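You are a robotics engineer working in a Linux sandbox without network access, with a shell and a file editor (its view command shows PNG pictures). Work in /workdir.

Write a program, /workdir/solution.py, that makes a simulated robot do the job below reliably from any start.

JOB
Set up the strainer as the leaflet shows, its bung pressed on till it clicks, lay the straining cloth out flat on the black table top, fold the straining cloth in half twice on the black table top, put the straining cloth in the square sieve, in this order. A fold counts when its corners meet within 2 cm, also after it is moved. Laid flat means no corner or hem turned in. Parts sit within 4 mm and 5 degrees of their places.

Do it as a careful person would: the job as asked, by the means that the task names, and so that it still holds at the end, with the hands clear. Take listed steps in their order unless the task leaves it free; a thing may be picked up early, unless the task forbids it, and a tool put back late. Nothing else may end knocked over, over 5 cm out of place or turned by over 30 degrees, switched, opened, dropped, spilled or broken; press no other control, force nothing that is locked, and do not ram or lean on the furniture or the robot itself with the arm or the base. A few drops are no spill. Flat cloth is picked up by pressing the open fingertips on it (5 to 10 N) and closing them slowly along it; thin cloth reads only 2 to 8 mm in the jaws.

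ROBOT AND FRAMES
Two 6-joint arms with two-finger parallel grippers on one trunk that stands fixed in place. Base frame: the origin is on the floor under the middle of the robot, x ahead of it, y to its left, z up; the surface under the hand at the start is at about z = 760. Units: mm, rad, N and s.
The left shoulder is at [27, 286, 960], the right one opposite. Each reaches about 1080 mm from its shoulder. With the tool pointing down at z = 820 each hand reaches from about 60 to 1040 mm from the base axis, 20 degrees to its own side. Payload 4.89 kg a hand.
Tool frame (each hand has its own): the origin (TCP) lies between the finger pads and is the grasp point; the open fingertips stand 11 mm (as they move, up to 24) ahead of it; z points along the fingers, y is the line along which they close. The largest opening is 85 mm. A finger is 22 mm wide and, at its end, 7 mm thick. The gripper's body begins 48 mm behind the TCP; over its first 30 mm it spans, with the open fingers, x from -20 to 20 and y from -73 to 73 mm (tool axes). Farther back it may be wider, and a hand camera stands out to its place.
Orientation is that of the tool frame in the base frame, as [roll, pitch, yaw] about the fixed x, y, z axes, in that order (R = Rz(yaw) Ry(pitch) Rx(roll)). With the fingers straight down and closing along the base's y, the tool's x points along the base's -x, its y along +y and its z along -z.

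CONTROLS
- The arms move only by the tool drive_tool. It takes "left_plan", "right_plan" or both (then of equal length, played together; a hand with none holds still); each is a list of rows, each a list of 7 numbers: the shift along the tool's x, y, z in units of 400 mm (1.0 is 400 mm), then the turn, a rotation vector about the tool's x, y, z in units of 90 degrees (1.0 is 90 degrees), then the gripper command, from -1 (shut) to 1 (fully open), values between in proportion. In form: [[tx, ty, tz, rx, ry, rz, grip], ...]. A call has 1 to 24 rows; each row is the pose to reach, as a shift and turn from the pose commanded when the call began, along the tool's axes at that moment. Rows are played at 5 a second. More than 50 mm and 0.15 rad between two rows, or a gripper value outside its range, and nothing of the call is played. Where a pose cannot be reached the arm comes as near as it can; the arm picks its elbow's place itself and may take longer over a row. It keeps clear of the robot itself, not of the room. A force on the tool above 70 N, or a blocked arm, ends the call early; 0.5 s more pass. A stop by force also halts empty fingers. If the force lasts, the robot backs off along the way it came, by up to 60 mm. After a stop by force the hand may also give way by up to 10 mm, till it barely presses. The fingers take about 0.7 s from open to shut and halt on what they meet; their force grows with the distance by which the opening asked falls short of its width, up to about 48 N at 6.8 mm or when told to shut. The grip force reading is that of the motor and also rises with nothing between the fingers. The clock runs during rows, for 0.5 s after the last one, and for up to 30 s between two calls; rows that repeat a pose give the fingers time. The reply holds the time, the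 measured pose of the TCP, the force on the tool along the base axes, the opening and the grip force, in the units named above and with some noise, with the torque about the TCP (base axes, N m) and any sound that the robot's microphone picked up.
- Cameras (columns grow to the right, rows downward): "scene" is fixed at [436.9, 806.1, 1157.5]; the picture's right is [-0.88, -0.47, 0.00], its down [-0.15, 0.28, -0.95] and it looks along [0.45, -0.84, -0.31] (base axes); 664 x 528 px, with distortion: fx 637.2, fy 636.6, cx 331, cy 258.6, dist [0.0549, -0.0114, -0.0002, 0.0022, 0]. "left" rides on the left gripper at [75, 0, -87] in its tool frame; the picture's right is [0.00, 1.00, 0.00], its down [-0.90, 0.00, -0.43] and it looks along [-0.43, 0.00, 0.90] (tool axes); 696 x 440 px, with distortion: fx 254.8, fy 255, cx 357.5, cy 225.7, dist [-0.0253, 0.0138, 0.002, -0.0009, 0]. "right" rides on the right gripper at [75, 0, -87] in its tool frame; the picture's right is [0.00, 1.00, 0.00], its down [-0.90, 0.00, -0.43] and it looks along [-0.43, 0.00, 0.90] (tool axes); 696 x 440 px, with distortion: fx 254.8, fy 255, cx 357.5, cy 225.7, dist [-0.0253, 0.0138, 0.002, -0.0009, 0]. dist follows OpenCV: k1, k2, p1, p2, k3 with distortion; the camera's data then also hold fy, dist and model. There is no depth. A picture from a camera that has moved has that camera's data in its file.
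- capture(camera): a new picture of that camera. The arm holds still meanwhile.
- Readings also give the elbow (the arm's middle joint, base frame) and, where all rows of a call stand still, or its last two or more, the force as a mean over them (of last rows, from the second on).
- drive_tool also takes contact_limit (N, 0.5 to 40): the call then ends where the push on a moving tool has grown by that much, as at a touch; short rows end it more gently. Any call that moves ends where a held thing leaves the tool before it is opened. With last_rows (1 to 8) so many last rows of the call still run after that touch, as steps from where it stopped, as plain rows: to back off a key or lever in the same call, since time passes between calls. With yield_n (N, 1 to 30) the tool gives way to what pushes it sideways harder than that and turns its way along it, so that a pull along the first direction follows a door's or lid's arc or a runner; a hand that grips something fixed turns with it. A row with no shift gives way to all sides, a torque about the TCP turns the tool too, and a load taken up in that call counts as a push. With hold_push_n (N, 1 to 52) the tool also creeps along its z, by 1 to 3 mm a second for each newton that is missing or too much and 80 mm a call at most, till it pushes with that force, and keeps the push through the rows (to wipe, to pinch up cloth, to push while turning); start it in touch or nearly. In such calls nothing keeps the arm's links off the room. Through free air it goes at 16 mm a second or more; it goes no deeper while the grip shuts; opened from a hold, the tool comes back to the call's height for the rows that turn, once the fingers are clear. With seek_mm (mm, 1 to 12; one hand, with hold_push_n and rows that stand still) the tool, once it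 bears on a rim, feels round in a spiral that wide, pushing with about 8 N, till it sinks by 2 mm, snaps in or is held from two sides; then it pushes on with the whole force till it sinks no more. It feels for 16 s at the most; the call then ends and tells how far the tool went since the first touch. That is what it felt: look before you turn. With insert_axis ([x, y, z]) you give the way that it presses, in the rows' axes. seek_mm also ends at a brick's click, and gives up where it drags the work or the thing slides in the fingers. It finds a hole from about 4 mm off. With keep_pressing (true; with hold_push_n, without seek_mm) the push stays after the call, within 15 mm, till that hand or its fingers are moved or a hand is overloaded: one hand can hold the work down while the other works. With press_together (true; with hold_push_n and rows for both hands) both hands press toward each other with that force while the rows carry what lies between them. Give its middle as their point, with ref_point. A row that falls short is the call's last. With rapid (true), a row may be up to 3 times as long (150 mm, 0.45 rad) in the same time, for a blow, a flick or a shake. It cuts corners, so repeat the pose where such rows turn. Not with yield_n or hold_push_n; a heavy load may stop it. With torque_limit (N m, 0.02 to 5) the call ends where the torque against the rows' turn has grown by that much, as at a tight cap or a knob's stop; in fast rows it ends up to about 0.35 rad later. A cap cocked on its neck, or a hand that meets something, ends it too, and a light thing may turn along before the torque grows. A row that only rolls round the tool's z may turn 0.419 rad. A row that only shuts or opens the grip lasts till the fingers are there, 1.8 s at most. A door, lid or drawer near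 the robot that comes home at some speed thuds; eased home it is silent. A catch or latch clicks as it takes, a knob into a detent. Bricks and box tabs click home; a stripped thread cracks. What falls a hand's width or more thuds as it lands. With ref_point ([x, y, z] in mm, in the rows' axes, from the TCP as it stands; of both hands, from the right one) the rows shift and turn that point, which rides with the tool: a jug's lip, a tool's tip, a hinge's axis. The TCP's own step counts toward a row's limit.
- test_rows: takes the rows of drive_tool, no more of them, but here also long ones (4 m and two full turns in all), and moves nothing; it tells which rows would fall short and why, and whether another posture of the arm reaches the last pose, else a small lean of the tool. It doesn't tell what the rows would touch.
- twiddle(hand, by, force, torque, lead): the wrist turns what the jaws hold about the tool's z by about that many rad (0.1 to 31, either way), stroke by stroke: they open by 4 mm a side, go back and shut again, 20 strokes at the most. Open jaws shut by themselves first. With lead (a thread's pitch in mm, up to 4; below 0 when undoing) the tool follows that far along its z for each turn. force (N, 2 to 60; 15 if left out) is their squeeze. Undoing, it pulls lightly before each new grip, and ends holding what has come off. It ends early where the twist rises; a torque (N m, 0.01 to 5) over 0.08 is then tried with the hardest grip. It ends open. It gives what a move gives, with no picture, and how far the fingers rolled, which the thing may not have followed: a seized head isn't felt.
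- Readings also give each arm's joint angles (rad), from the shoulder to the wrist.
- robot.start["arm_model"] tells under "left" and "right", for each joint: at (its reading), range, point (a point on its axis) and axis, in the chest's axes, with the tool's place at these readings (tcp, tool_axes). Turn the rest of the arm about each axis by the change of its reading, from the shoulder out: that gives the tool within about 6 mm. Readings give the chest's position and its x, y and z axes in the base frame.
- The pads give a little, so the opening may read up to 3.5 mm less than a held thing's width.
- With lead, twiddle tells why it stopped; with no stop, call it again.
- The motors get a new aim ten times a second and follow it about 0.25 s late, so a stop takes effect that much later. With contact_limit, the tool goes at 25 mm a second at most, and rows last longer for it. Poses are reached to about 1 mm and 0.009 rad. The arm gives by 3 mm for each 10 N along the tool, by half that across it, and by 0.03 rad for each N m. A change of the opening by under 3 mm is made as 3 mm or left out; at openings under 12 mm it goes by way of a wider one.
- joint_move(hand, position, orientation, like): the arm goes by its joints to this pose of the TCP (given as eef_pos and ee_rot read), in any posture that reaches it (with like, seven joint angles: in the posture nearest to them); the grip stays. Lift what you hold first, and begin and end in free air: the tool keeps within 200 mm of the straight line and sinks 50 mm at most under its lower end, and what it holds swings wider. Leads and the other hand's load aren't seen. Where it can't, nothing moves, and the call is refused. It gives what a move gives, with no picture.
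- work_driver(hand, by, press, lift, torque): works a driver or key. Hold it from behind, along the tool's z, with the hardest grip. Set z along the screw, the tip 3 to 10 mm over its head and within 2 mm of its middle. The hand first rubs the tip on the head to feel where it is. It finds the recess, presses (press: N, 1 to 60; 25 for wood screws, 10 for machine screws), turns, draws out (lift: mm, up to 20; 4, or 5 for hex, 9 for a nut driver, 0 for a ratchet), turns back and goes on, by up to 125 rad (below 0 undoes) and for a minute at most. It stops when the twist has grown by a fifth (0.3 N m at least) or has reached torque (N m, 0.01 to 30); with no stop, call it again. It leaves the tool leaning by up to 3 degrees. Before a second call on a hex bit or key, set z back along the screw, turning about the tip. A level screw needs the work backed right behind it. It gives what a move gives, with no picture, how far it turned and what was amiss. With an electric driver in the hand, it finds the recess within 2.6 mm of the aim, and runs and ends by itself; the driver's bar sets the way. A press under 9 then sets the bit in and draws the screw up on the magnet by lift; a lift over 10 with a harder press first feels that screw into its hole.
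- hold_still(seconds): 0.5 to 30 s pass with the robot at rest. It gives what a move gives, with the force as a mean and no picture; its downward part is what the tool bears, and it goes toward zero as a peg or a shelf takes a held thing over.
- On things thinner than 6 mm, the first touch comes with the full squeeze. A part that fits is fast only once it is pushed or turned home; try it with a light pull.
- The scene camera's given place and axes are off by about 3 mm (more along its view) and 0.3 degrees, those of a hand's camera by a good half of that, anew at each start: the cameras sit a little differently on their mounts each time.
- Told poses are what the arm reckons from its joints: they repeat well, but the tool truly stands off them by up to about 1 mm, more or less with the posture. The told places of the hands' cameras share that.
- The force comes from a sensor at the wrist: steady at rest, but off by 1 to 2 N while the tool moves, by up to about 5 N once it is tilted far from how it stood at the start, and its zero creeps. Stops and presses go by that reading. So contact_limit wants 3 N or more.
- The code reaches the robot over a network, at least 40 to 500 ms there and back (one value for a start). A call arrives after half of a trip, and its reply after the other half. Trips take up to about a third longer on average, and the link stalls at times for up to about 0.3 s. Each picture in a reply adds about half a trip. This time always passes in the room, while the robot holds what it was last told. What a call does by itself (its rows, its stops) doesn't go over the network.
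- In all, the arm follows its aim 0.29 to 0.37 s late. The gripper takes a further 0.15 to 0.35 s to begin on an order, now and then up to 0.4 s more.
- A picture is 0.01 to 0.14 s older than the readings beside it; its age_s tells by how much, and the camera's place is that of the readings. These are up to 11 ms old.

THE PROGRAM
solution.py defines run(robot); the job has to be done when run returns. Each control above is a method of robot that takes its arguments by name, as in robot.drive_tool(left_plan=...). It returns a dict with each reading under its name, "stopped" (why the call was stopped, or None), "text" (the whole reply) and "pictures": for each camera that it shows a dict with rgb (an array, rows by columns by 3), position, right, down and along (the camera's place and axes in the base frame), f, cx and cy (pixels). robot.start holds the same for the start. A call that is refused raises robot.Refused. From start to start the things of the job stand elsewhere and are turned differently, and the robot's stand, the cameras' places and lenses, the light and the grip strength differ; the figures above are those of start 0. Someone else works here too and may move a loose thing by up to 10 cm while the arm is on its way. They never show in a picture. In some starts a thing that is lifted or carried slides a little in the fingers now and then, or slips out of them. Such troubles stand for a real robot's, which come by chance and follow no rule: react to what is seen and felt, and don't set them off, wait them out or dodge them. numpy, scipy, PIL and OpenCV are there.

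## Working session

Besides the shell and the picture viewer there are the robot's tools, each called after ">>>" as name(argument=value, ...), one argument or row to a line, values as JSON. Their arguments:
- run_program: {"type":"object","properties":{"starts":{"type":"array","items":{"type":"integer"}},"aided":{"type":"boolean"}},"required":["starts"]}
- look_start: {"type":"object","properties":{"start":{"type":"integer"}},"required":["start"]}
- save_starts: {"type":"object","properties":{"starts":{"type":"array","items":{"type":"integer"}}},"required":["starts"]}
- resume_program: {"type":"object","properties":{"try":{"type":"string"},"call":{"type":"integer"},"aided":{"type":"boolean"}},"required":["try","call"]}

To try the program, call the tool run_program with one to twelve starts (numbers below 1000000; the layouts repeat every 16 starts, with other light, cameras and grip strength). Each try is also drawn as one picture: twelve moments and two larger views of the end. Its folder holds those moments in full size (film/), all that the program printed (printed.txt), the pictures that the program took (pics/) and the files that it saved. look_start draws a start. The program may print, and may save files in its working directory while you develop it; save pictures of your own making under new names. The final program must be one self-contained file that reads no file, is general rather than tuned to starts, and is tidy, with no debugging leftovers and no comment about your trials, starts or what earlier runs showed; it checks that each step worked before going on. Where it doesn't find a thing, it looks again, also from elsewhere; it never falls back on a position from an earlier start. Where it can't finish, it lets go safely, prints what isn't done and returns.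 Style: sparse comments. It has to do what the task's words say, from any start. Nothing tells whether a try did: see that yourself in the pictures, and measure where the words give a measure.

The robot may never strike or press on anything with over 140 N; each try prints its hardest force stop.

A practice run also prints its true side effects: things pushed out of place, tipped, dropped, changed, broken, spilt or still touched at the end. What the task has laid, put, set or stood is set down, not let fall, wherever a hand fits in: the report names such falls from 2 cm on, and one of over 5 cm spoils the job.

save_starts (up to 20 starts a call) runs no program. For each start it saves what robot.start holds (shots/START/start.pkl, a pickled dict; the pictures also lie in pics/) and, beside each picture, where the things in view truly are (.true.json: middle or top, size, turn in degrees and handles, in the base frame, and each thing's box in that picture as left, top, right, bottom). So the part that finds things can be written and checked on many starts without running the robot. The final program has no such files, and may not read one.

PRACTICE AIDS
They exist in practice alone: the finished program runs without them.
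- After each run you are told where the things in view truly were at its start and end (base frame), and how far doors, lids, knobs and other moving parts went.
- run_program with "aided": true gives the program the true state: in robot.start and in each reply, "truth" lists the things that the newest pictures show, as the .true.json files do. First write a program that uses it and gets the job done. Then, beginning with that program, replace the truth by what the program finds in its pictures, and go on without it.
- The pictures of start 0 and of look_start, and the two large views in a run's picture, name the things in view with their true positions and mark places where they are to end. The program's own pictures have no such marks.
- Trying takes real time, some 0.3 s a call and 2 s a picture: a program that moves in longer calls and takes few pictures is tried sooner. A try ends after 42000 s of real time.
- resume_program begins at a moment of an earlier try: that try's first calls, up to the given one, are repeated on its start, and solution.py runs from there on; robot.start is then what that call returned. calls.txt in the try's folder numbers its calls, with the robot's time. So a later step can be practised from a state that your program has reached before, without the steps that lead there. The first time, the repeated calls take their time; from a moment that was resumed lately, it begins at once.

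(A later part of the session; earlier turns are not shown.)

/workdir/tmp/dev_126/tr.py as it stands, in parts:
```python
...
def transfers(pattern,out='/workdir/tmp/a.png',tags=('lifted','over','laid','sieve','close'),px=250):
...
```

```bash
cd /workdir; cat dev/h_cloth.py
```

```text
# ---------------------------------------------------------------- the cloth

def on_tips(tip, R, opening=0.0):
    """The tool's position with the lowest edge of its fingertips at the height of tip, about that point."""
    return tip - R[:, 2] * tip_length(opening) + UP * (11 * abs(R[2, 0]) + (8 + opening / 2) * abs(R[2, 1]))


def slanted(inward, slant, roll=0.0):
    """Fingers that point down and inward, one of them under the other."""
    return turn(np.cross(inward, UP) * slant) @ down(bearing(inward) - np.pi / 2) @ turn(UP * roll)


def on_lower_tip(tip, R, opening):
    """The tool's position with the lower finger's lowest edge at tip."""
    return tip + R[:, 1] * np.sign(R[2, 1]) * (opening / 2 + 8) - R[:, 2] * tip_length(opening) + UP * 11 * abs(R[2, 0])


@dataclass
class Spot:
    """Where to pinch. The fingers close across the ridge, and the one on the side of still stays in place."""

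    place: np.ndarray
    ridge: np.ndarray
    opening: float
    hem: np.ndarray = None
    still: np.ndarray = None
    cost: float = 0.0
    slant: np.ndarray = (0.0, 0.0, 0.0)
    hand: str = None
    stroke: np.ndarray = (0.0, 0.0, 0.0)
    flips: tuple = (0, np.pi)


@dataclass
class Runway:
    """Where the cloth's middle is to lie, the direction in which it is drawn there, and the hands' last lean."""

    score: float
    centre: np.ndarray
    way: np.ndarray
    lean: float


class Job(Strainer):
    """Spreads the cloth, folds it twice and lays it in the sieve."""

    def __init__(self, robot):
        super().__init__(robot)
        self.setbacks = self.near_misses = self.stalls = 0
        self.smoothed = self.widest = self.allowance = self.two_layers = 0.0
        self.held, self.brushed = [], False
        self.spots, self.stills = {}, {}
        self.crease, self.folded, self.near_sieve = np.zeros(3), False, False
        self.rng = np.random.default_rng(0)
        self.cloth = np.array([600.0, 50.0, TABLE])

    # ------------------------------------------------------------ looking

    def outline_in(self, views):
        zones = [self.table.zone(v, ("board",)) for v in views]
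        outline = Outline.find(views, zones, [cloth_mask(v, zone) for v, zone in zip(views, zones)], self.cloth)
        if outline is not None:
            self.cloth = at(outline.middle, TABLE)
            self.table.mark("cloth", outline.points, CLOTH_HEAP)
        return outline

    def see_cloth(self):
        """The cloth's outline from above, through both hands' cameras."""
        arms = self.arms
        for attempt in range(4):
            aim = self.cloth
            poses = {h: arms.eye_pose(h, aim + [0, s * 115, 0], 0.0, 440, 95) for h, s in zip(HANDS, (1, -1))}
            poses = {h: pose or arms.home(h) for h, pose in poses.items()}
            arms.move_all({h: arms.route(h, *pose, 85.0) for h, pose in poses.items()})
            _S["tag"] = "see"
            outline = self.outline_in([arms.look(h) for h in HANDS])
            if outline is None:
                self.cloth = np.array([600.0, 50.0, TABLE])
                self.outline_in(self.overview(self.rng.uniform(-40, 40)))
            elif not outline.cut.any() or norm(self.cloth - aim) < 30 or attempt == 3:
                return outline
        raise Mishap("the cloth can't be seen on the table")

    # ------------------------------------------------------------ moves

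    def ground(self, q):
        board = morph(self.table.things["board"][0], cv2.MORPH_DILATE, 8)
        return TABLE + RAIL_HEIGHT * float(self.table.grid.value(board, q)[0])

    def obstacles(self):
        """The heights of all that a hand near the table must keep clear of."""
        heights = self.table.heights(("cloth",), 6)
        return heights - 20 * (heights <= TABLE)

    def poses_over(self, hand, spot, heights):
        arms, points, narrow = self.arms, gripper_points(spot.opening), gripper_points(20)
        place = spot.place + UP * (self.ground(spot.place) - TABLE)
        for flip, lean in itertools.product(spot.flips, (0, 0.15, 0.3, -0.15, -0.3)):
            R = turn(spot.slant) @ down(bearing(spot.ridge) + flip, lean)
            p = on_tips(place, R, spot.opening)
            end = on_tips(place + spot.stroke + self.shift(spot, R, spot.opening), R, 20)
            if all(arms.slack(hand, q, R) > 0 and arms.clearance(q, R, skin, heights) > -1 for q, skin in ((p, points), (end, narrow))):
                strain = abs(wrap(heading_of(R) - arms.azimuth(hand, p, R))) + 3 * abs(lean) + norm((p - arms.base[hand])[:2]) / 50
                yield hand, p, R, spot, spot.cost + strain + 5 * (spot.hand == OTHER[hand])

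    def reach_for(self, *plans, orders=None, within=()):
        """Brings the hands over the cloth by the first plan that works. A plan gives each hand some spots to choose from."""
        arms = self.arms
        heights = self.table.heights(("cloth", "board", *within), 8)
        for plan in plans:
            options = [option for order in orders or itertools.permutations(HANDS, len(plan)) for option in itertools.product(*(
                [pose for spot in spots for pose in self.poses_over(hand, spot, heights)] for hand, spots in zip(order, plan)))]
            crossed = [max(sum(p[1] * (1 if hand == "right" else -1) for hand, p, *_ in option), 0) * (len(plan) - 1) for option in options]
            costs = [sum(cost for *_, cost in option) + over / 10 + self.rng.normal() * self.setbacks for option, over in zip(options, crossed)]
            for option in (options[k] for k in np.argsort(costs)[:300]):
                poses = {hand: (p, R) for hand, p, R, *_ in option}
                if len(poses) == 1:
                    arms.give_way(OTHER[option[0][0]], option[0][1])
                if arms.gap({hand: (p + self.shift(spot, R, spot.opening), R) for hand, p, R, spot, _ in option}) < ARM_GAP:
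                    continue
                ways = {hand: arms.route(hand, p + UP * 60, R, spot.opening) for hand, p, R, spot, _ in option}
                if arms.reaches({hand: way + [(poses[hand][0] + UP * 10,)] for hand, way in ways.items()}):
                    log("plan", [k for k, q in enumerate(plans) if q is plan], [(hand, spot.place[:2].round(), spot.cost) for hand, _, _, spot, _ in option])
                    arms.move_all(ways)
                    self.spots = {hand: spot for hand, _, _, spot, _ in option}
                    self.stills = {hand: R.T @ self.shift(spot, R, 1) for hand, _, R, spot, _ in option}
                    return poses
        raise Mishap("no way to reach the cloth")

    @staticmethod
    def shift(spot, R, closed):
        """How the hand moves while the fingers close by so much."""
        return np.zeros(3) if spot.still is None else R[:, 1] * np.sign(R[:, 1] @ spot.still) * closed / 2

    def touch(self, poses):
        self.arms.move_all({h: [(p + UP * 14, R)] for h, (p, R) in poses.items()}, 25.0)
        self.arms.move_all({h: [(p - UP * 8, R)] for h, (p, R) in poses.items()}, 4.0, contact_limit=4)

    def press(self, openings, force, **options):
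        """Runs each hand's fingers through some openings while their tips bear on the cloth."""
        arms, paths = self.arms, {}
        for hand, steps in openings.items():
            p, R = arms.pos(hand), arms.rot(hand)
            closed = steps[0] - np.r_[steps[0], steps[:-1]]
            # Rows that don't move would each wait for the fingers.
            paths[hand] = [(p + R @ self.stills[hand] * closed[k] + R[:, 0] * 0.3 * (k % 2) * (k < len(steps) - 2), R, opening)
                           for k, opening in enumerate(steps)]
        arms.play(paths, hold_push_n=force, **options)

    def pinch(self, poses):
        arms = self.arms
        self.touch(poses)
        for _ in range(4):
            first = {h: min(self.spots[h].opening, round(arms.width(h) + 2)) for h in poses}
            closing = [85] * 4 + list(np.arange(max(first.values()) - 4, 12.5, -4)) + [0] * 5
            with suppress(Slipped):
                self.press({h: np.minimum(closing, first[h] * (first[h] > 12)) for h in poses}, 7)
                arms.move_all({h: [(arms.pos(h) + UP * 10,)] for h in poses})
                break
        log("pinched", [(h, arms.width(h)) for h in poses])
        if min(arms.width(h) for h in poses) < PLEAT:
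            self.unpinch(poses)
            raise Mishap("the fingers didn't get hold of the cloth")

    def clamp(self, hand, openings):
        arms = self.arms
        p, R = arms.pos(hand), arms.rot(hand)
        arms.play({hand: [(p + R[:, 0] * 0.3 * (k % 2 == 0), R, opening) for k, opening in enumerate(openings)]})

    def check_hold(self, hands):
        if not all(self.arms.holds(h) for h in hands):
            raise Slipped("the cloth isn't in the fingers")

    def unpinch(self, hands):
        """Sets a pinch down and opens it along the table, which takes its pleat out."""
        arms = self.arms
        widest = {h: min(max(self.spots[h].opening, 40) + 4, 85) for h in hands}
        opening = np.arange(13, max(widest.values()), 4.0)
        with suppress(Slipped):
            arms.move_all({h: [(on_tips(at(arms.tip(h), TABLE - 12), arms.rot(h)),)] for h in hands}, 4.0, contact_limit=4)
            self.press({h: np.minimum([0] * 3 + list(opening) + [85] * 3, widest[h]) for h in hands}, 4)
        if min(arms.width(h) for h in hands) < 40:
            arms.play({h: [(arms.pos(h), arms.rot(h), widest[h])] * 3 for h in hands})
        arms.move_all({h: [(arms.pos(h) + UP * 70,)] for h in hands}, 15.0)

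    def runways(self, size, lead_in, yaws, near=(520.0, 30.0), leans=(0.0,), spacing=18):
        """Places for laying down a rectangle, the best first."""
        table, grid = self.table, self.table.grid
        free = table.room(("cloth",)).astype(np.float32)
        tall = table.heights(("cloth", "board"), 10) > TABLE
        unsafe = tall | ~table.top & (grid.xy[..., 0] > table.edge + 20)
        cost = 0.05 * np.linalg.norm(grid.xy - near, axis=2)
        half = norm(size) / 2 + max(lead_in, 50) + grid.step
        window = Grid((-half, -half), (half, half), grid.step)

        def share(mask, ahead, yaw, length, width):
            kernel = window.polygon(square(toward(yaw) * ahead, yaw, length, width))
            return cv2.filter2D(mask.astype(np.float32), -1, kernel / kernel.sum())

        found = []
        for k, yaw in enumerate(yaws):
            body = window.polygon(square((0, 0), yaw, *size)).astype(np.uint8)
            score = np.minimum(cv2.erode(free, body), 45) - 600 * share(free == 0, 0, yaw, *size) - cost - 2 * k
            score -= 60 * share(unsafe, -(size[0] + lead_in) / 2, yaw, lead_in, size[1])
            score -= 200 * share(tall, size[0] / 2 - 20, yaw, 90, size[1] + 40) + 900 * share(tall, 0, yaw, *size)
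            for lean in leans:
                wrists = square(toward(yaw) * (size[0] / 2 - 14 + 266 * np.sin(lean)), yaw, 0, size[1] - (50 if lean else 20))
                room = np.min([np.linalg.norm(grid.xy + w - base[:2], axis=2) for w in wrists[1:3] for base in self.arms.base.values()], 0)
                total = score - 3 * np.maximum(BODY_CLEAR + 12 - room, 0) - 70 * (leans[0] - lean)
                for _ in range(6):
                    cell = np.unravel_index(np.argmax(total), grid.shape)
                    found.append(Runway(total[cell], at(grid.place(cell), TABLE), toward(yaw), lean))
                    total[np.linalg.norm(grid.xy - grid.place(cell), axis=2) < spacing] = -np.inf
        return sorted(found, key=lambda runway: -runway.score)

    def apart(self, tips, uprights, lean=0.0):
        """Poses on these fingertips, leaning away from each other by so much."""
        poses = {}
        for hand in HANDS:
            R = turn(np.cross(UP, unit(at(tips[hand] - tips[OTHER[hand]], 0))) * lean) @ uprights[hand]
            poses[hand] = on_tips(tips[hand], R), R
        return poses

    def spaced(self, stages):
        """Waypoints through stages of (fingertips, rotations), with the least lean that keeps the arms apart."""
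        for lean in np.arange(0, 0.65, 0.1):
            poses = [self.apart(*stage, lean) for stage in stages]
            if min(self.arms.gap(pose) for pose in poses) > ARM_GAP:
                break
        return {hand: [pose[hand] for pose in poses] for hand in HANDS}

    def hang_pair(self, start, way, most):
        """Lifts the cloth to hang from both hands at start, taut and across the way. Returns their grips."""
        arms = self.arms
        span = norm(arms.tip("left") - arms.tip("right")) - 8
        middle = (arms.tip("left") + arms.tip("right")) / 2
        line = unit(at(arms.tip("left") - arms.tip("right"), 0))
        across = np.cross(UP, way) * np.sign(np.cross(UP, way)[1])
        swing = wrap(bearing(across) - bearing(line))
        swings = {}
        for h, s in zip(HANDS, (1, -1)):
            now, there = arms.azimuth(h, arms.pos(h), arms.rot(h)), arms.azimuth(h, start + s * across * 100, down())
            twist = wrap(heading_of(arms.rot(h)) - now) + wrap(now - there)
            swings[h] = np.clip(twist + swing + wrap(bearing(-s * line) - bearing(self.spots[h].hem)), -2.6, 2.6) - twist

        def stage(carried, lifted, turned, span):
            centre = at(middle + (start - middle) * carried, middle[2] + (start[2] - middle[2]) * lifted)
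            return ({h: centre + s * turn(UP * swing * turned) @ line * span / 2 for h, s in zip(HANDS, (1, -1))},
                    {h: down(heading_of(arms.rot(h)) + swings[h] * turned) for h in HANDS})

        early = np.interp(middle[0] - start[0], [100, 250], [0, 0.4])
        shares = (early, 0.6, 0), (0.5, 0.8, 0.25), (0.7, 1, 0.5), (0.85, 1, 0.75), (1, 1, 1)
        taut = stage(1, 1, 1, max(most, span + 20))
        ways = self.spaced([stage(*share, span) for share in shares] + [taut])
        arms.move_all({h: way[:-1] for h, way in ways.items()}, 20.0)
        self.check_hold(HANDS)
        if not arms.move_all({h: way[-1:] for h, way in ways.items()}, 3.0, contact_limit=3.5) and most > CLOTH_SIDE:
            raise Slipped("the cloth doesn't come taut between the hands")
        span = norm(arms.tip("left") - arms.tip("right")) - 6
        log("span", span)
        peek(self, "hang")
        return {h: (s * across * span / 2, taut[1][h]) for h, s in zip(HANDS, (1, -1))}

    @staticmethod
    def swing(hang):
        """Stages (behind its end, height) of a lay that swings the cloth back first, so that no hem is tucked under."""
        back, top = 0.73 * hang + 98, 1.1 * hang + 21
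        return [(0.46 * hang + 36, top), (back, top), (back, top), (back - 105, top - 85),
                (0.45 * hang - 30, 0.75 * hang - 68), (0.15 * hang + 12, 0.2 * hang), (0, 5)]

    @staticmethod
    def over_edge(hang, edge):
        """Stages of a lay that draws the cloth in over the table's edge, which lies so far behind its end."""
        return [(edge - 170, hang + 26), (edge + 45, hang + 26), (edge + 45, hang - 80), (edge - 150, 95), (55, 42), (0, 5)]
< truncated lines 277-591 >
...ft - crease_end))
        if (abs(norm(left - right) - CLOTH_SIDE) < 16 and -12 < norm(left - crease_end) - CLOTH_SIDE / 2 < 14
                and blunt[:2].max() < 12 and norm(offset) < 20):
            return right, left
        return None

    def shut_on(self, tip):
        """Shuts the slanted left hand while its lower finger stays at tip."""
        arms = self.arms
        R, steps = arms.rot("left"), np.r_[np.linspace(arms.width("left"), 16, 5), 8, 3, 3, 3]
        arms.play({"left": [(on_lower_tip(tip, R, before) + R[:, 0] * 0.3 * (k % 2) * (k < 6), R, opening * (opening > 12))
                            for k, (before, opening) in enumerate(zip(steps, steps[1:]))]})

    @staticmethod
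    def is_bare(view, points):
        """Whether the dark table shows at these points."""
        log("bare", view.sample(view.grey, np.array(points)), np.percentile(view.grey, 90))
        return np.median(view.sample(view.grey, np.array(points))) < 0.35 * np.percentile(view.grey, 90)

    def grip_corner(self, right, left):
        """The right hand raises the crease's end, and the left one takes the corner. Returns the free corners if it holds both layers."""
        arms, along, inward = self.arms, -self.crease, np.cross(self.crease, UP)
        held = at(arms.tip("right"), TABLE)
        slant, lean = self.tracing_slants(held, right, along, self.obstacles()) or (0.6, 0.55)
        log("slants", slant, lean)
        Q = down(bearing(-inward), roll=lean)
        raised = held + turn(UP * bearing(along)) @ RAISED
        arms.move_all({"right": [(on_tips(held + along * 2 + UP * 12, Q), Q), (raised - Q[:, 2] * tip_length(0),)]}, 8.0)
        self.check_hold(["right"])
        (near, far, *_), _ = self.doubled_outline(arms.look("left"))
        corner = far + unit(near - far) * norm(left - right)
        log("STATE raised", (corner - right).round(), (far - left).round(), state(self))
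        ways = self.tracing(held, corner, along, slant, lean)
        arms.move("left", at(held + along * 170 + inward * 60, TABLE + 190), slanted(inward, 0), 44.0, step=30.0)
        arms.move_all({"left": ways["left"][:1]}, 30.0)
        arms.move_all({h: way[:3] for h, way in ways.items()}, 12.0)
        arms.move_all({h: way[3:] for h, way in ways.items()}, 6.0)
        end = corner - along * 29 + inward * 19 + UP * 1.5
        self.shut_on(end)
        arms.move("left", arms.pos("left") + UP * 14, step=7.0)
        self.check_hold(["right"])
        _S["tag"] = "grip"
        self.two_layers = arms.width("left")
        log("STATE shut", state(self))
        if self.two_layers > TWO_LAYERS and self.is_bare(arms.look("left"), [end - along * x + inward * y for x in (14, 20) for y in (0, 5)]):
            return corner, far
        self.withdraw()
        return None

    def turn_over(self, right, left):
        """Carries the held half over the other one, like a page, and lets go."""
        arms, inward = self.arms, unit(left - right)
        ways, _ = self.page_turn({h: arms.tip(h) for h in HANDS}, (left + right) / 2, np.cross(inward, UP),
                                 np.arccos(-arms.rot("left")[2, 2]), arms.rot("right"), self.obstacles())
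        arms.move_all({h: way[:-3] for h, way in ways.items()}, 10.0)
        log("STATE down", _, state(self))
        self.check_hold(HANDS)
        with suppress(Slipped):
            arms.play({h: [(arms.pos(h), arms.rot(h), opening) for opening in (14, 18, 18)] for h in HANDS})
        arms.move_all({h: way[-3:] for h, way in ways.items()}, 7.0)
        log("STATE off", state(self))
        self.cloth, self.crease = self.cloth + inward * CLOTH_SIDE / 4, -inward

    def fold_twice(self, corners, blunt):
        self.fold_once(corners, blunt)
        log("STATE fold1", state(self))
        self.release_crease("left")
        for _ in range(3):
            free = self.free_corners()
            if free is None:
                break
            free = self.grip_corner(*free)
            if free is not None:
                self.turn_over(*free)
                self.folded = True
                return
        self.release_crease("right")

    # ------------------------------------------------------------ into the sieve

    def sieve_floor(self):
        return self.sieve[:3] - UP * (SIEVE_HEIGHT - SIEVE_WALL)

    def mark_heads(self):
        self.table.mark("heads", square(self.pan, self.pan[2], BAR_LENGTH + 4, 2 * NOTCHES[2] + HEAD_WIDTH + 4), PAN_HEIGHT)

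    def check_sieve(self):
        """Follows a shift of the whole strainer, and seats the sieve anew if it has been unseated."""
        before, pose = self.sieve, self.measure_sieve("left", self.sieve)
        if norm(pose[:3] - before[:3]) > 1.5 or norm(pose[4:6]) > 0.025:
            self.set_pan(self.pan + np.r_[pose[:2] - before[:2], wrap(pose[3] - before[3], np.pi / 2)])
            self.recheck_covered_pan()
            self.table.things.pop("heads")
            self.sieve, self.sighting = None, pose
            self.persist("the sieve", self.fit_sieve_step, 8)
            self.mark_heads()

    @staticmethod
    def raising(place, inward):
        """The right hand's waypoints for pushing a fold in and up with the lip of its lower finger, and for drawing back."""
        ways = []
        for ahead, height, slant, lean in ((-14, 0, 0.3, 0), (9, 0, 0.3, 0), (17, 8, 0.4, 0.05), (25, 16, 0.55, 0.2), (32, 24, 0.7, 0.4),
                                           (10, 22, 0.7, 0.4), (0, 50, 0.7, 0.45)):
            R = turn(-inward * lean) @ slanted(turn(-UP * 0.1) @ inward, slant)
            ways.append((place + inward * ahead + UP * height + R[:, 1] * 22 - R[:, 2] * tip_length(44), R))
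        return ways

    def grip_fold(self, middle, inward):
        """The right hand raises the last fold off the table. The left one comes askew, gets a finger under it and takes it by its faces.

        From a shallow grip the inner layer would drop out, so the fingers then slide further in."""
        arms, along, entry = self.arms, np.cross(inward, UP), turn(UP * SKEW) @ inward
        middle = middle + inward * (0, 4, -3)[self.setbacks % 3]
        (p, Q), *ways = self.raising(middle - along * 38 + UP * 2.4, inward)
        arms.move_all({"right": arms.route("right", p + UP * 40, Q, 44.0)})
        self.touch({"right": (p, Q)})
        ways = [(q + UP * (arms.pos("right")[2] + 0.2 - p[2]), Q) for q, Q in ways]
        R, end = slanted(entry, 0.9, np.pi), middle + inward * 42 + UP * 1.5
        arms.move_all({"left": [(at(middle + along * 200 + inward * 110, TABLE + 230), slanted(entry, 0.2, np.pi), 48.0),
                                (on_lower_tip(middle + along * 120 - inward * 20 + UP * 80, R, 48), R)]}, 30.0)
        arms.move_all({"right": ways[:-2]}, 3.0)
        arms.move_all({"left": [(on_lower_tip(end - entry * 55 + UP * 30, R, 48),), (on_lower_tip(end - entry * 50, R, 48),)]}, 12.0)
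        _S["tag"] = "grip"
        raised = self.is_bare(arms.look("left"), [middle + along * x + inward * y + UP * 2 for x in (0, 15) for y in (10, 14)])
        if raised:
            arms.move("left", on_lower_tip(end, R, 48), step=5.0)
        arms.move_all({"right": [ways[-2], (ways[-1][0] - along * 60, ways[-1][1])]}, 6.0)
        arms.move("right", arms.pos("right") - along * 40 - inward * 120 + UP * 90, down(), step=30.0)
        arms.park("right")
        if raised:
            self.shut_on(end)
        for _ in range(3):
            log("STATE fold grip", raised, self.two_layers, state(self, "left"))
            if not arms.holds("left"):
                break
            with suppress(Slipped):
                arms.move("left", arms.pos("left") + UP * 17 - inward * 10, step=6.0)
            if arms.width("left") > self.two_layers + LAYER:
                return
            with suppress(Slipped):
                self.clamp("left", (14, 26, 26))
            arms.move("left", arms.pos("left") - R[:, 2] * 17 / R[2, 2], None, 26.0, step=5.0)
            self.clamp("left", (18, 13, 0, 0))
        self.withdraw()
        raise Mishap("the fingers didn't get hold of all layers")

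    def withdraw(self):
        """Draws the slanted fingers off a fold, which sinks down behind them."""
        arms = self.arms
        along = arms.rot("left")[:, 2]
        with suppress(Slipped):
            self.clamp("left", (14, 18, 18))
        arms.move("left", arms.pos("left") - along * 36 - unit(at(along, 0)) * 4, None, 18.0, step=6.0)
        arms.move("left", arms.pos("left") + UP * 70, step=12.0)

    def way_into_sieve(self, heading, hanging, stages):
        """A direction, near the heading, and poses that draw the hanging cloth in over the rim so that it trails out flat."""
        arms, options = self.arms, []
        heights = self.table.heights(("cloth", *STRAINER), 25)
        points = np.vstack([gripper_points(30), box_corners((-80, 0, 80), (-25, 25), (170,)) @ turn([0, -SKEW, 0])])
        for way in (toward(self.sieve[3] + k * np.pi / 2) for k in range(4)):
            swing, path = wrap(bearing(way) - heading), []
            for along, height, slant in stages:
                R = turn(np.cross(UP, way) * slant) @ turn(UP * swing) @ hanging
                path.append((on_tips(self.sieve_floor() + way * along + UP * height, R), R))
            slack = min(arms.slack("left", *pose) for pose in path)
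            clear = min(arms.clearance(*pose, points, heights) for pose in path[:2])
            options.append((min(slack, 50) + min(clear, 0) - 10 * abs(swing), way, path))
        _S["wayscore"] = max(o[0] for o in options)
        return max(options, key=lambda option: option[0])[1:]

    def put_in_sieve(self, corners):
        arms, k = self.arms, self.crease_side(corners)
        inward = np.cross(UP, at(unit(corners[k] - corners[k - 1]), 0))
        self.grip_fold(at((corners[k - 1] + corners[k]) / 2, TABLE), inward)
        self.near_sieve = True
        hanging = down(heading_of(arms.rot("left"))) @ turn([0, -SKEW, 0])
        way, path = self.way_into_sieve(bearing(-inward) + SKEW, hanging, [(-180, 220, 0), (-180, 135, 0), (-115, 125, 0), (-75, 98, 0), (-45, 45, 0.25), (-5, 18, 0.45), (59, 7, 0.45)])
        arms.move("left", on_tips(arms.tip("left") + inward * 85 + UP * 165, hanging), hanging, step=12.0)
        peek(self, "lifted")
        arms.move_all({"left": [(at(arms.pos("left"), path[0][0][2]),), path[0]]}, 22.0)
        arms.rest(1.0)
        self.check_hold(["left"])
        peek(self, "over")
        arms.move_all({"left": path[1:]}, 10.0)
        self.check_hold(["left"])
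        peek(self, "laid")
        self.crease = way
        self.withdraw()

    def outline_in_sieve(self):
        """The outline of whatever cloth shows within the sieve's rim, or None."""
        _S["tag"] = "sieve"
        view = self.arms.inspect("left", self.sieve[:3], bearing(self.sieve[:3] - self.arms.base["left"]), 290, 75)
        rim = np.c_[square(self.sieve, self.sieve[3], SIEVE_SIDE - 4), np.full(4, self.sieve[2])]
        zone = cv2.fillConvexPoly(np.zeros_like(view.clear), view.project(rim).astype(np.int32), 1) > 0
        pale = morph((view.tint(1) < 0.1) & (view.grey > 0.4 * np.percentile(view.grey[zone], 95)), cv2.MORPH_OPEN, 2)
        return Outline.find([view], [zone], [pale], self.sieve, self.sieve_floor()[2] + 6)

    def take_from_sieve(self, outline):
        offset = (outline.points.mean(0) - self.sieve[:2]) @ turn(UP * self.sieve[3])[:2, :2]
        spot = self.sieve_floor() + turn(UP * self.sieve[3]) @ at(np.clip(offset, -50, 50), 0)
        self.pinch(self.reach_for([[Spot(spot, toward(self.sieve[3]), 56)]], orders=[["left"]], within=STRAINER))
        self.arms.move("left", self.arms.pos("left") + UP * 330, step=20.0)
        self.put_cloth_down()

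    # ------------------------------------------------------------ judging

    def is_flat(self, outline):
        """Whether the outline is the cloth's full square. Each near miss makes the test a little less strict."""
        corners, blunt, stray = outline.quad()
        lack, leeway = CLOTH_SIDE - side_lengths(corners).min(), min(self.near_misses, 2)
        flat = (lack < 8 + leeway and blunt.max() < 7 + leeway + self.allowance and stray < 11
                and abs(outline.area / CLOTH_SIDE ** 2 - 1.015) < 0.04 and outline.cut.mean() < 0.15)
        self.near_misses += lack < 18 and not flat
        return flat

    def is_folded(self, outline):
        """Whether the outline has the size that two folds give. A layer that juts out makes it larger."""
        corners, blunt, stray = outline.quad()
        k = self.crease_side(corners)
        excess, blunt = np.roll(side_lengths(corners), 1 - k) - CLOTH_SIDE / 2, np.roll(blunt, 1 - k)
        box = np.array(cv2.minAreaRect(outline.points.astype(np.float32))[1]) - CLOTH_SIDE / 2
        shadows = outline.shadows(corners - np.outer(np.roll([1, 1, 0, 0], k - 1), self.crease[:2] * 25))
        log("box", box.round(1), excess.round(1), blunt.round(1), round(stray, 1), shadows)
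        return (box.max() < 13 and box.sum() < 18.5 and -15 < excess.min() and excess.max() < 16 and shadows < 300
                and blunt[:2].max() < 18 and blunt[2:].max() < 12 and stray < 13 and outline.cut.mean() < 0.08)

    def crease_side(self, corners):
        """The last fold runs from corner k - 1 to corner k."""
        return max(range(4), key=lambda k: (corners[k - 1] + corners[k]) @ self.crease[:2])

    def cloth_step(self):
        if self.near_sieve:
            outline = self.outline_in_sieve()
            if outline is not None:
                log("in sieve", side_lengths(outline.quad()[0]).round(), outline.area / (CLOTH_SIDE / 2) ** 2, outline.cut.mean(), outline.quad()[1:])
                if self.folded and self.is_folded(outline):
                    return True
                self.folded = False
                self.take_from_sieve(outline)
            self.near_sieve = False
        outline = self.see_cloth()
        corners, blunt, stray = outline.quad()
        log("quad", corners.round().tolist(), side_lengths(corners).round(), blunt.round(), round(stray, 1), round(outline.area / CLOTH_SIDE ** 2, 3), outline.cut.mean())
        if self.setbacks < 4 and self.is_flat(outline):
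            log("ACT fold")
            self.smoothed, self.widest, self.held = 0.0, 0.0, []
            self.fold_twice(corners, blunt)
            self.check_sieve()
        elif self.folded and self.setbacks < 4 and self.is_folded(outline):
            log("ACT transfer")
            self.put_in_sieve(corners)
        else:
            self.folded = False
            self.spread(outline)
        self.setbacks = 0
        return False

    def do_cloth(self):
        self.mark_heads()
        if "cloth" in self.table.things:
            self.cloth = at(self.table.grid.xy[self.table.things["cloth"][0]].mean(0), TABLE)
        self.persist("the cloth", self.cloth_step, CLOTH_ROUNDS)
```

```bash
cd /workdir; for s in 129 139 128; do echo == $s; tail -12 runs/127_start$s/log.txt | cut -c1-260; tail -8 runs/127_start$s/calls.txt | cut -c1-200; ls runs/127_start$s/pics | tail -6; done; cat dev/tr.py | head -40
```

```text
== 129
  File "solution.py", line 1166, in persist
    if step():
       ~~~~^^
  File "solution.py", line 2878, in _step2
    return _step(job)
  File "solution.py", line 2687, in cloth_step
    self.put_in_sieve(corners)
    ~~~~~~~~~~~~~~~~~^^^^^^^^^
  File "solution.py", line 2872, in trials
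    raise Cut()
<run_path>.Cut

402 822.3 s capture
403 825.6 s drive_tool
404 827.3 s drive_tool
405 829.3 s drive_tool
406 831.2 s drive_tool
407 833.9 s drive_tool
408 833.9 s capture
409 834.1 s capture
446_scene.json
446_scene.png
452_left.json
452_left.png
453_scene.json
453_scene.png
== 139
  File "solution.py", line 1166, in persist
    if step():
       ~~~~^^
  File "solution.py", line 2878, in _step2
    return _step(job)
  File "solution.py", line 2687, in cloth_step
    self.put_in_sieve(corners)
    ~~~~~~~~~~~~~~~~~^^^^^^^^^
  File "solution.py", line 2872, in trials
    raise Cut()
<run_path>.Cut

447 1011.5 s capture
448 1015.2 s drive_tool
449 1017.1 s drive_tool
450 1019.4 s drive_tool
451 1021.5 s drive_tool
452 1025.0 s drive_tool
453 1025.2 s capture
454 1025.7 s capture
497_scene.json
497_scene.png
503_left.json
503_left.png
504_scene.json
504_scene.png
== 128
  File "solution.py", line 1166, in persist
    if step():
       ~~~~^^
  File "solution.py", line 2878, in _step2
    return _step(job)
  File "solution.py", line 2687, in cloth_step
    self.put_in_sieve(corners)
    ~~~~~~~~~~~~~~~~~^^^^^^^^^
  File "solution.py", line 2872, in trials
    raise Cut()
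<run_path>.Cut

414 910.4 s capture
415 910.7 s capture
416 913.2 s drive_tool
417 915.4 s drive_tool
418 917.4 s drive_tool
419 919.8 s drive_tool
420 919.9 s capture
421 920.3 s capture
462_scene.json
462_scene.png
467_left.json
467_left.png
468_scene.json
468_scene.png
from t import *
def transfers(pattern,out='/workdir/tmp/a.png',tags=('lifted','over','laid','sieve','close'),px=250):
    ims=[]
    for d in sorted(glob.glob('/workdir/runs/'+pattern)):
        r=Run(d)
        for n,m in enumerate(r.meta):
            if m.get('tag')!=tags[0]: continue
            row=[];k=n;txt=[]
            for tag in tags:
                while k<len(r.meta) and r.meta[k].get('tag')!=tag: k+=1
                if k>=len(r.meta): row.append(np.zeros((px,px,3),np.uint8));continue
                v=r[k+1];t=cloth_truth(v);k+=1
                if t is None: row.append(np.zeros((px,px,3),np.uint8));continue
                K=np.array(t['own_corners']);c0=K.mean(0) if tag=='close' else np.array(t['centre']);c=v.project(c0)
                size=int(v.K[0,0]*(110 if tag=='close' else 270)/((c0-v.pos)@v.axes[2]))
                im=cv2.resize(cv2.getRectSubPix(bgr(v),(size,size),(float(c[0]),float(c[1]))),(px,px),interpolation=cv2.INTER_CUBIC)
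                for i,q in enumerate(K):
                    p=(v.project(q)-c)*px/size+px/2;dots(im,p,(0,0,255),2);cv2.putText(im,str(i),(int(p[0])+3,int(p[1])-3),0,.4,(255,0,0),1)
                gap=int(max(norm(p-q) for p in K for q in K))
                cv2.putText(im,f"{d.split('start')[-1]} p{k} {tag} {gap}",(3,14),0,.5,(0,255,255),1);row.append(im)
            ims+=row
    mont(ims,out,len(tags),1)
```

```bash
cd /workdir; python3 - <<'E'
import glob, cv2, numpy as np
rows=[]
for s in (129,139,128,132,135,143):
    f=sorted(glob.glob(f'runs/127_start{s}/pics/*left.png'))[-2:]
    rows.append(np.hstack([cv2.imread(x) for x in f]))
im=np.vstack([np.hstack(rows[i:i+1]) for i in range(3)])
cv2.imwrite('tmp/rel1.png',im)
im=np.vstack([np.hstack(rows[i:i+1]) for i in range(3,6)])
cv2.imwrite('tmp/rel2.png',im)
E
```

```text
(no output)
```

View /workdir/tmp/rel1.png

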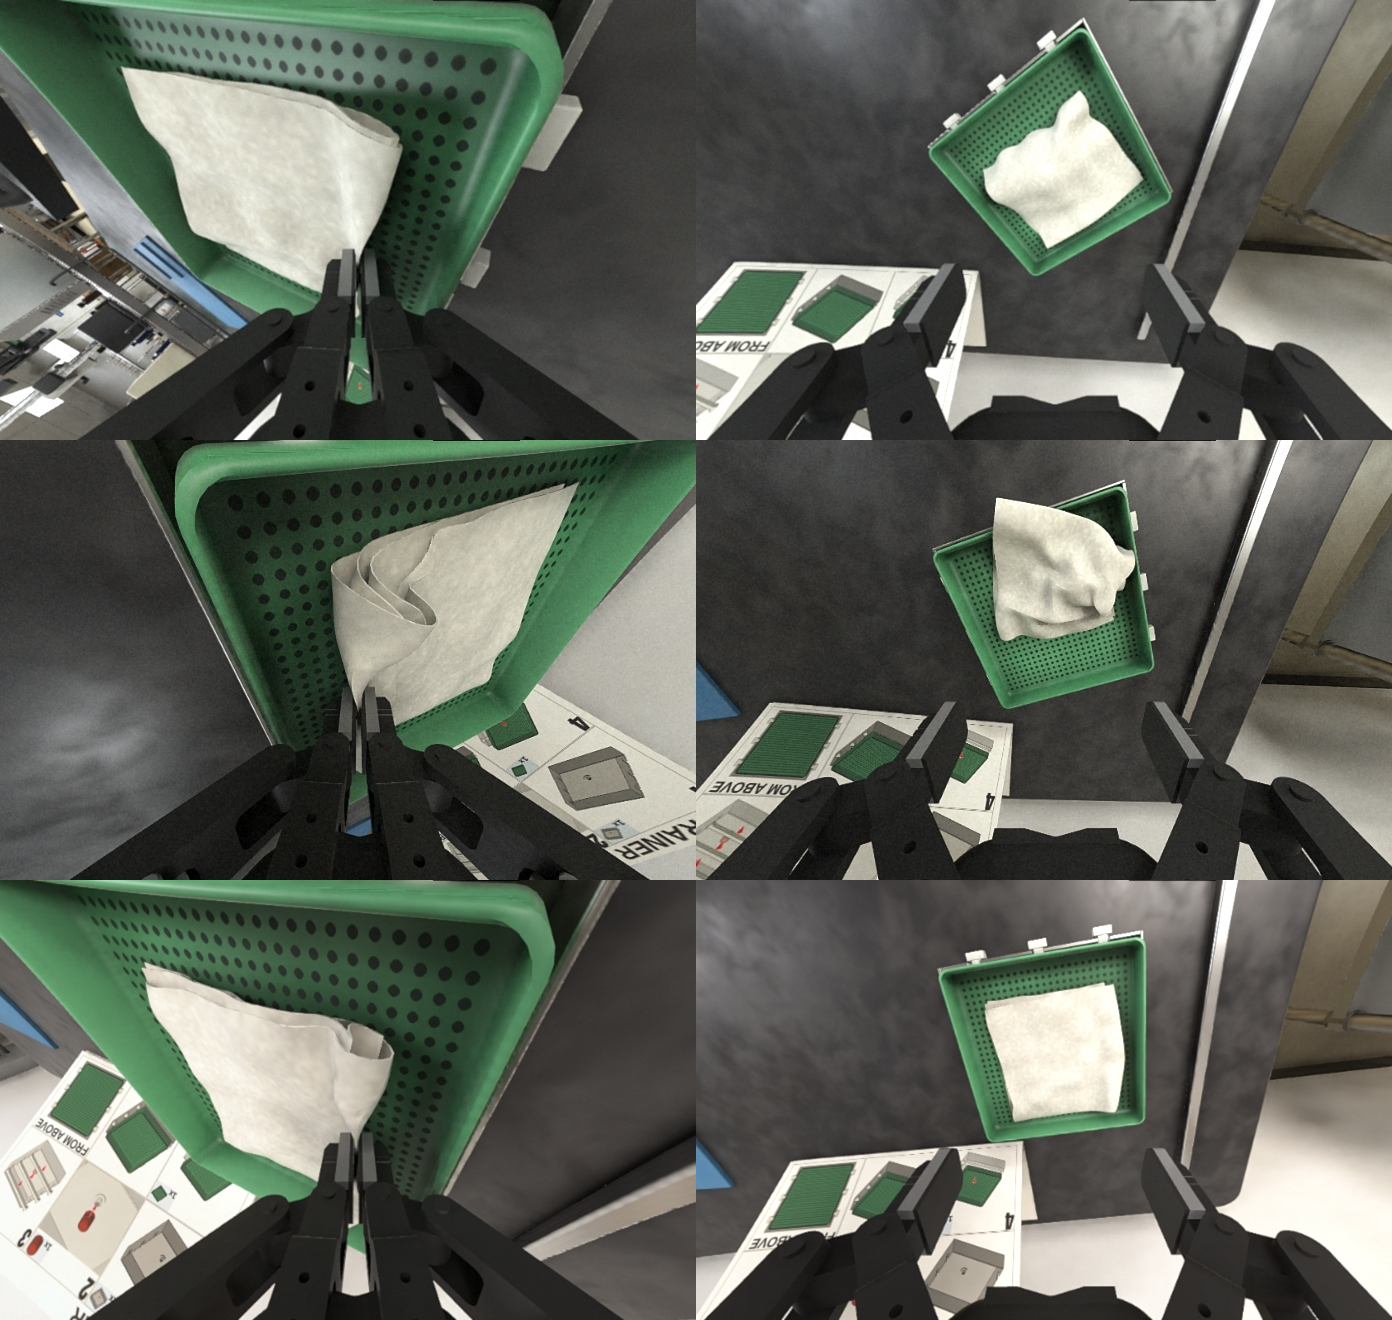

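```bash
cd /workdir; ls runs/127_start129/pics | tail -24 | tr '\n' ' '; dev/py <<'E'
from tr import *
transfers('126_start*','/workdir/tmp/a.png',tags=('over','laid','sieve'),px=200)
import cv2
im=cv2.imread('/workdir/tmp/a.png'); h=im.shape[0]; n=(h//200+1)//2*200
im2=np.zeros((n,1200,3),np.uint8); im2[:n,:600]=im[:n]; im2[:h-n,600:]=im[n:]
cv2.imwrite('/workdir/tmp/a.png',im2)
E
sed -n 275,420p dev/h_cloth.py
```

```text
420_scene.json 420_scene.png 424_scene.json 424_scene.png 427_left.json 427_left.png 428_scene.json 428_scene.png 433_scene.json 433_scene.png 436_left.json 436_left.png 437_scene.json 437_scene.png 442_scene.json 442_scene.png 445_left.json 445_left.png 446_scene.json 446_scene.png 452_left.json 452_left.png 453_scene.json 453_scene.png         """Stages of a lay that draws the cloth in over the table's edge, which lies so far behind its end."""
        return [(edge - 170, hang + 26), (edge + 45, hang + 26), (edge + 45, hang - 80), (edge - 150, 95), (55, 42), (0, 5)]

    def lay(self, grips, runways, lead, stages, first_lean, rapid=True):
        """Lays the hanging cloth on the best runway along which the hands stay clear of things. They end so far beyond its middle."""
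        arms, heights = self.arms, self.obstacles()
        points = {h: np.vstack([gripper_points(0), gripper_points(46) - self.stills[h] * 46]) for h in HANDS}
        for scale, runway in sorted(itertools.product((1, 0.85, 0.7), runways), key=lambda o: -o[1].score - 250 * o[0]):
            end, steps = runway.centre + runway.way * lead, stages(runway)
            spin = turn(UP * wrap(bearing(runway.way) - bearing(runways[0].way)))
            leans = np.interp(range(len(steps)), [2, len(steps) - 1], [first_lean, runway.lean])
            ways = self.spaced([({h: end - runway.way * behind + UP * height + spin @ offset * scale for h, (offset, _) in grips.items()},
                                 {h: turn(np.cross(UP, runway.way) * lean) @ spin @ R for h, (_, R) in grips.items()})
                                for (behind, height), lean in zip(steps, leans)])
            if all(arms.slack(h, p - R @ self.stills[h] * 46, R) > -6 for h, (*_, (p, R)) in ways.items()) and all(
                    arms.clearance(p, R, points[h], heights) > 0 for h, path in arms.rows(ways, 25.0, 1).items() for p, R, _ in path[::-1]):
                break
        else:
            raise Mishap("no room to lay the cloth down")
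        log("lay", end[:2].round(), runway.way[:2], scale, round(runways[0].score - runway.score), runway.lean)
        self.cloth, self.crease = runway.centre, runway.way
        arms.move_all({hand: way[:1] for hand, way in ways.items()}, 20.0)
        arms.rest(1.0)
        self.check_hold(HANDS)
        if rapid:
            arms.play(arms.rows({hand: way[1:-1] for hand, way in ways.items()}, 149.0, 0.44), rapid=True)
        else:
            arms.move_all({hand: way[1:-1] for hand, way in ways.items()}, 16.0)
        arms.move_all({hand: way[-1:] for hand, way in ways.items()}, 12.0)
        self.check_hold(HANDS)

    def draw_out(self, hand):
        """Draws the cloth out long from one hand, which brings a corner out at its far end."""
        arms = self.arms
        arms.move(OTHER[hand], at(arms.pos(OTHER[hand]), max(arms.pos(OTHER[hand])[2], TABLE + 150)), opening=50.0)
        arms.park(OTHER[hand])
        side = 1 if hand == "left" else -1
        runway = self.runways((440, 200), 110, side * np.radians([120, 140, 100, 160, 80, 60]))[0]
        self.cloth, way = runway.centre, runway.way
        end, path = self.cloth + way * 170, []
        for behind, height, lean in ((490, 430, 0.8), (360, 350, 0.8), (32, 26, 0), (0, 6, 0)):
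            R = turn(np.cross(UP, way) * lean) @ down(bearing(-way))
            path.append((on_tips(end - way * behind + UP * height, R), R))
        arms.move(hand, at((2 * arms.pos(hand) + path[0][0]) / 3, max(arms.pos(hand)[2], TABLE + 280)), step=25.0)
        arms.move_all({hand: path[:1]}, 25.0)
        self.check_hold([hand])
        arms.move_all({hand: path[1:]}, 18.0)
        self.unpinch([hand])

    def put_cloth_down(self):
        arms = self.arms
        hands = [h for h in HANDS if arms.holds(h)]
        if len(hands) == 1:
            self.draw_out(hands[0])
        elif hands:
            middle = (arms.tip("left") + arms.tip("right")) / 2
            offsets = {h: at(arms.tip(h) - middle, 0) for h in hands}
            self.cloth = self.runways(2 * np.abs(offsets["left"][:2]) + 160, 10, [0.0], middle[:2])[0].centre
            arms.move_all({h: [(at(arms.pos(h) + self.cloth - middle, arms.pos(h)[2]),),
                               (on_tips(self.cloth + offsets[h] + UP * 20, arms.rot(h)),)] for h in hands}, 20.0)
            self.unpinch(hands)

    def recover(self):
        if self.sieve is not None:
            self.setbacks += 1
            try:
                self.arms.rest()
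                self.arms.back_off()
                self.put_cloth_down()
            except Mishap as mishap:
                print("while setting the cloth down:", mishap)
        super().recover()

    # ------------------------------------------------------------ spreading

    def corner_spots(self, corner, held, hand, shallow):
        """Pinches at a corner with their ridge along one of its hems, where the cloth folds most readily.

        A shallow pinch takes only the layer that juts out farthest."""
        hem, side = corner.hems[held], corner.hems[1 - held]
        deep = np.interp(corner.quality, [0.1, 0.4], [5, 0]) + min(self.setbacks, 2) * 3
        tip = at(corner.tip, TABLE)
        if shallow:
            return [Spot(tip + hem * 30 + side * 1, side, 36, hem, hem, hand=hand)]
        return [Spot(tip + hem * (25 + deep) + side * (14 + deep), side, 36 + deep, hem, hem, hand=hand),
                Spot(tip + hem * (20 + deep) + side * (25 + deep), hem, 38 + deep, hem, cost=4, hand=hand)]

    def hem_spots(self, corner, hem):
        """Pinches at a corner and near the end of a stretch of the outline that begins there."""
        middle, d = fit_line(hem[-22:-4])
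        side = np.array([-d[1], d[0]]) * np.sign(cross(hem[12] - hem[0], corner.inward))
        first = at(corner.tip, TABLE) + corner.inward * 30
        second = at(middle + d * max(0, 150 - norm(middle - corner.tip)) + side * 22, TABLE)
        line = unit(second - first)
        return [[Spot(first, line, 38, line)], [Spot(second, -line, 38, -line)]]

    def lay_sheet(self, inward):
        """Lays out what both hands have pinched, drawing it toward the robot or away from it."""
        yaws = np.pi * inward + np.radians([0, 8, -8, 16, -16, 25, -25])
        near = (520.0 if inward else self.table.edge + 230, 30.0)
        runways = self.runways((CLOTH_SIDE, CLOTH_SIDE), 80 if inward else 150, yaws, near)
        best, lead, hang = runways[0], CLOTH_SIDE / 2 - 14, CLOTH_SIDE - 18

        def stages(runway):
            return self.swing(hang) if inward else self.over_edge(hang, lead + (runway.centre[0] - self.table.edge) / runway.way[0])

        behind, height = stages(best)[0]
        grips = self.hang_pair(best.centre + best.way * (lead - behind) + UP * height, best.way, 420)
        hang += np.clip(0.4 * (205 - 2 * norm(grips["left"][0])), 0, 50)
        self.lay(grips, runways, lead, stages, 0.3 if inward else 0.5, inward)
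        tips = [self.arms.tip(h) for h in HANDS]
        self.held, self.brushed = [tip + unit(tip - other) * 30 for tip, other in (tips, tips[::-1])], not inward
        self.unpinch(HANDS)

    def lift_off(self):
        self.arms.move_all({h: [(self.arms.pos(h) + UP * 12,), (self.arms.pos(h) + UP * 50, None, 20.0)] for h in HANDS}, 10.0)

    def smooth(self, corners):
        """Strokes opposite corners apart with the fingertips."""
        arms = self.arms
        for a, b in ((corners[0], corners[2]), (corners[1], corners[3])):
            d = at(unit(b - a), 0)
            pull = np.clip((CLOTH_SIDE * np.sqrt(2) - norm(b - a)) / 2 + 4, 6, 18)
            poses = self.reach_for([[Spot(at(q, TABLE) + e * depth, d, 0.0, cost=depth / 8, stroke=-e * pull) for depth in (32, 55, 80)]
                                    for q, e in ((a, d), (b, -d))])
            self.touch(poses)
            outward = {h: unit(at(arms.pos(h) - arms.pos(OTHER[h]), 0)) for h in HANDS}
            arms.play({h: [(arms.pos(h) + outward[h] * x, arms.rot(h), 0.0) for x in np.r_[0, 0, np.arange(0, pull + 1, 3)]]
                       for h in HANDS}, hold_push_n=4)
            self.lift_off()

    def turn_out(self, corner, opposite, depth):
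        """One hand pins the cloth. The other sweeps just over it, turns back a tip folded in so deep, and pats its crease."""
        arms = self.arms
        d = at(unit(corner - opposite), 0)
        start = Spot(at(corner, TABLE) - d * (2 * depth + 26), np.cross(UP, d), 0.0, stroke=d * (depth + 31))
        pins = [Spot(at(opposite, TABLE) + d * x, ridge, 0.0) for x in (60, 120) for ridge in (d, start.ridge)]
        self.touch(self.reach_for([[start], pins]))
        hand = next(h for h in HANDS if self.spots[h] is start)
        p, pin = arms.pos(hand), arms.pos(OTHER[hand]) - UP * 1.2
        stops = [(p + d * x + UP * z,) for x, z in ((0, 2.5), (depth + 31, 2.5), (depth + 31, -1.5), (depth + 31, -1.5))]
        arms.move_all({hand: stops, OTHER[hand]: [(pin,)] * len(stops)}, 5.0)
        self.lift_off()

    def best_pair(self, outline, corners):
        """The two corners most likely to be the ends of one hem, anticlockwise, and how likely that is.
```

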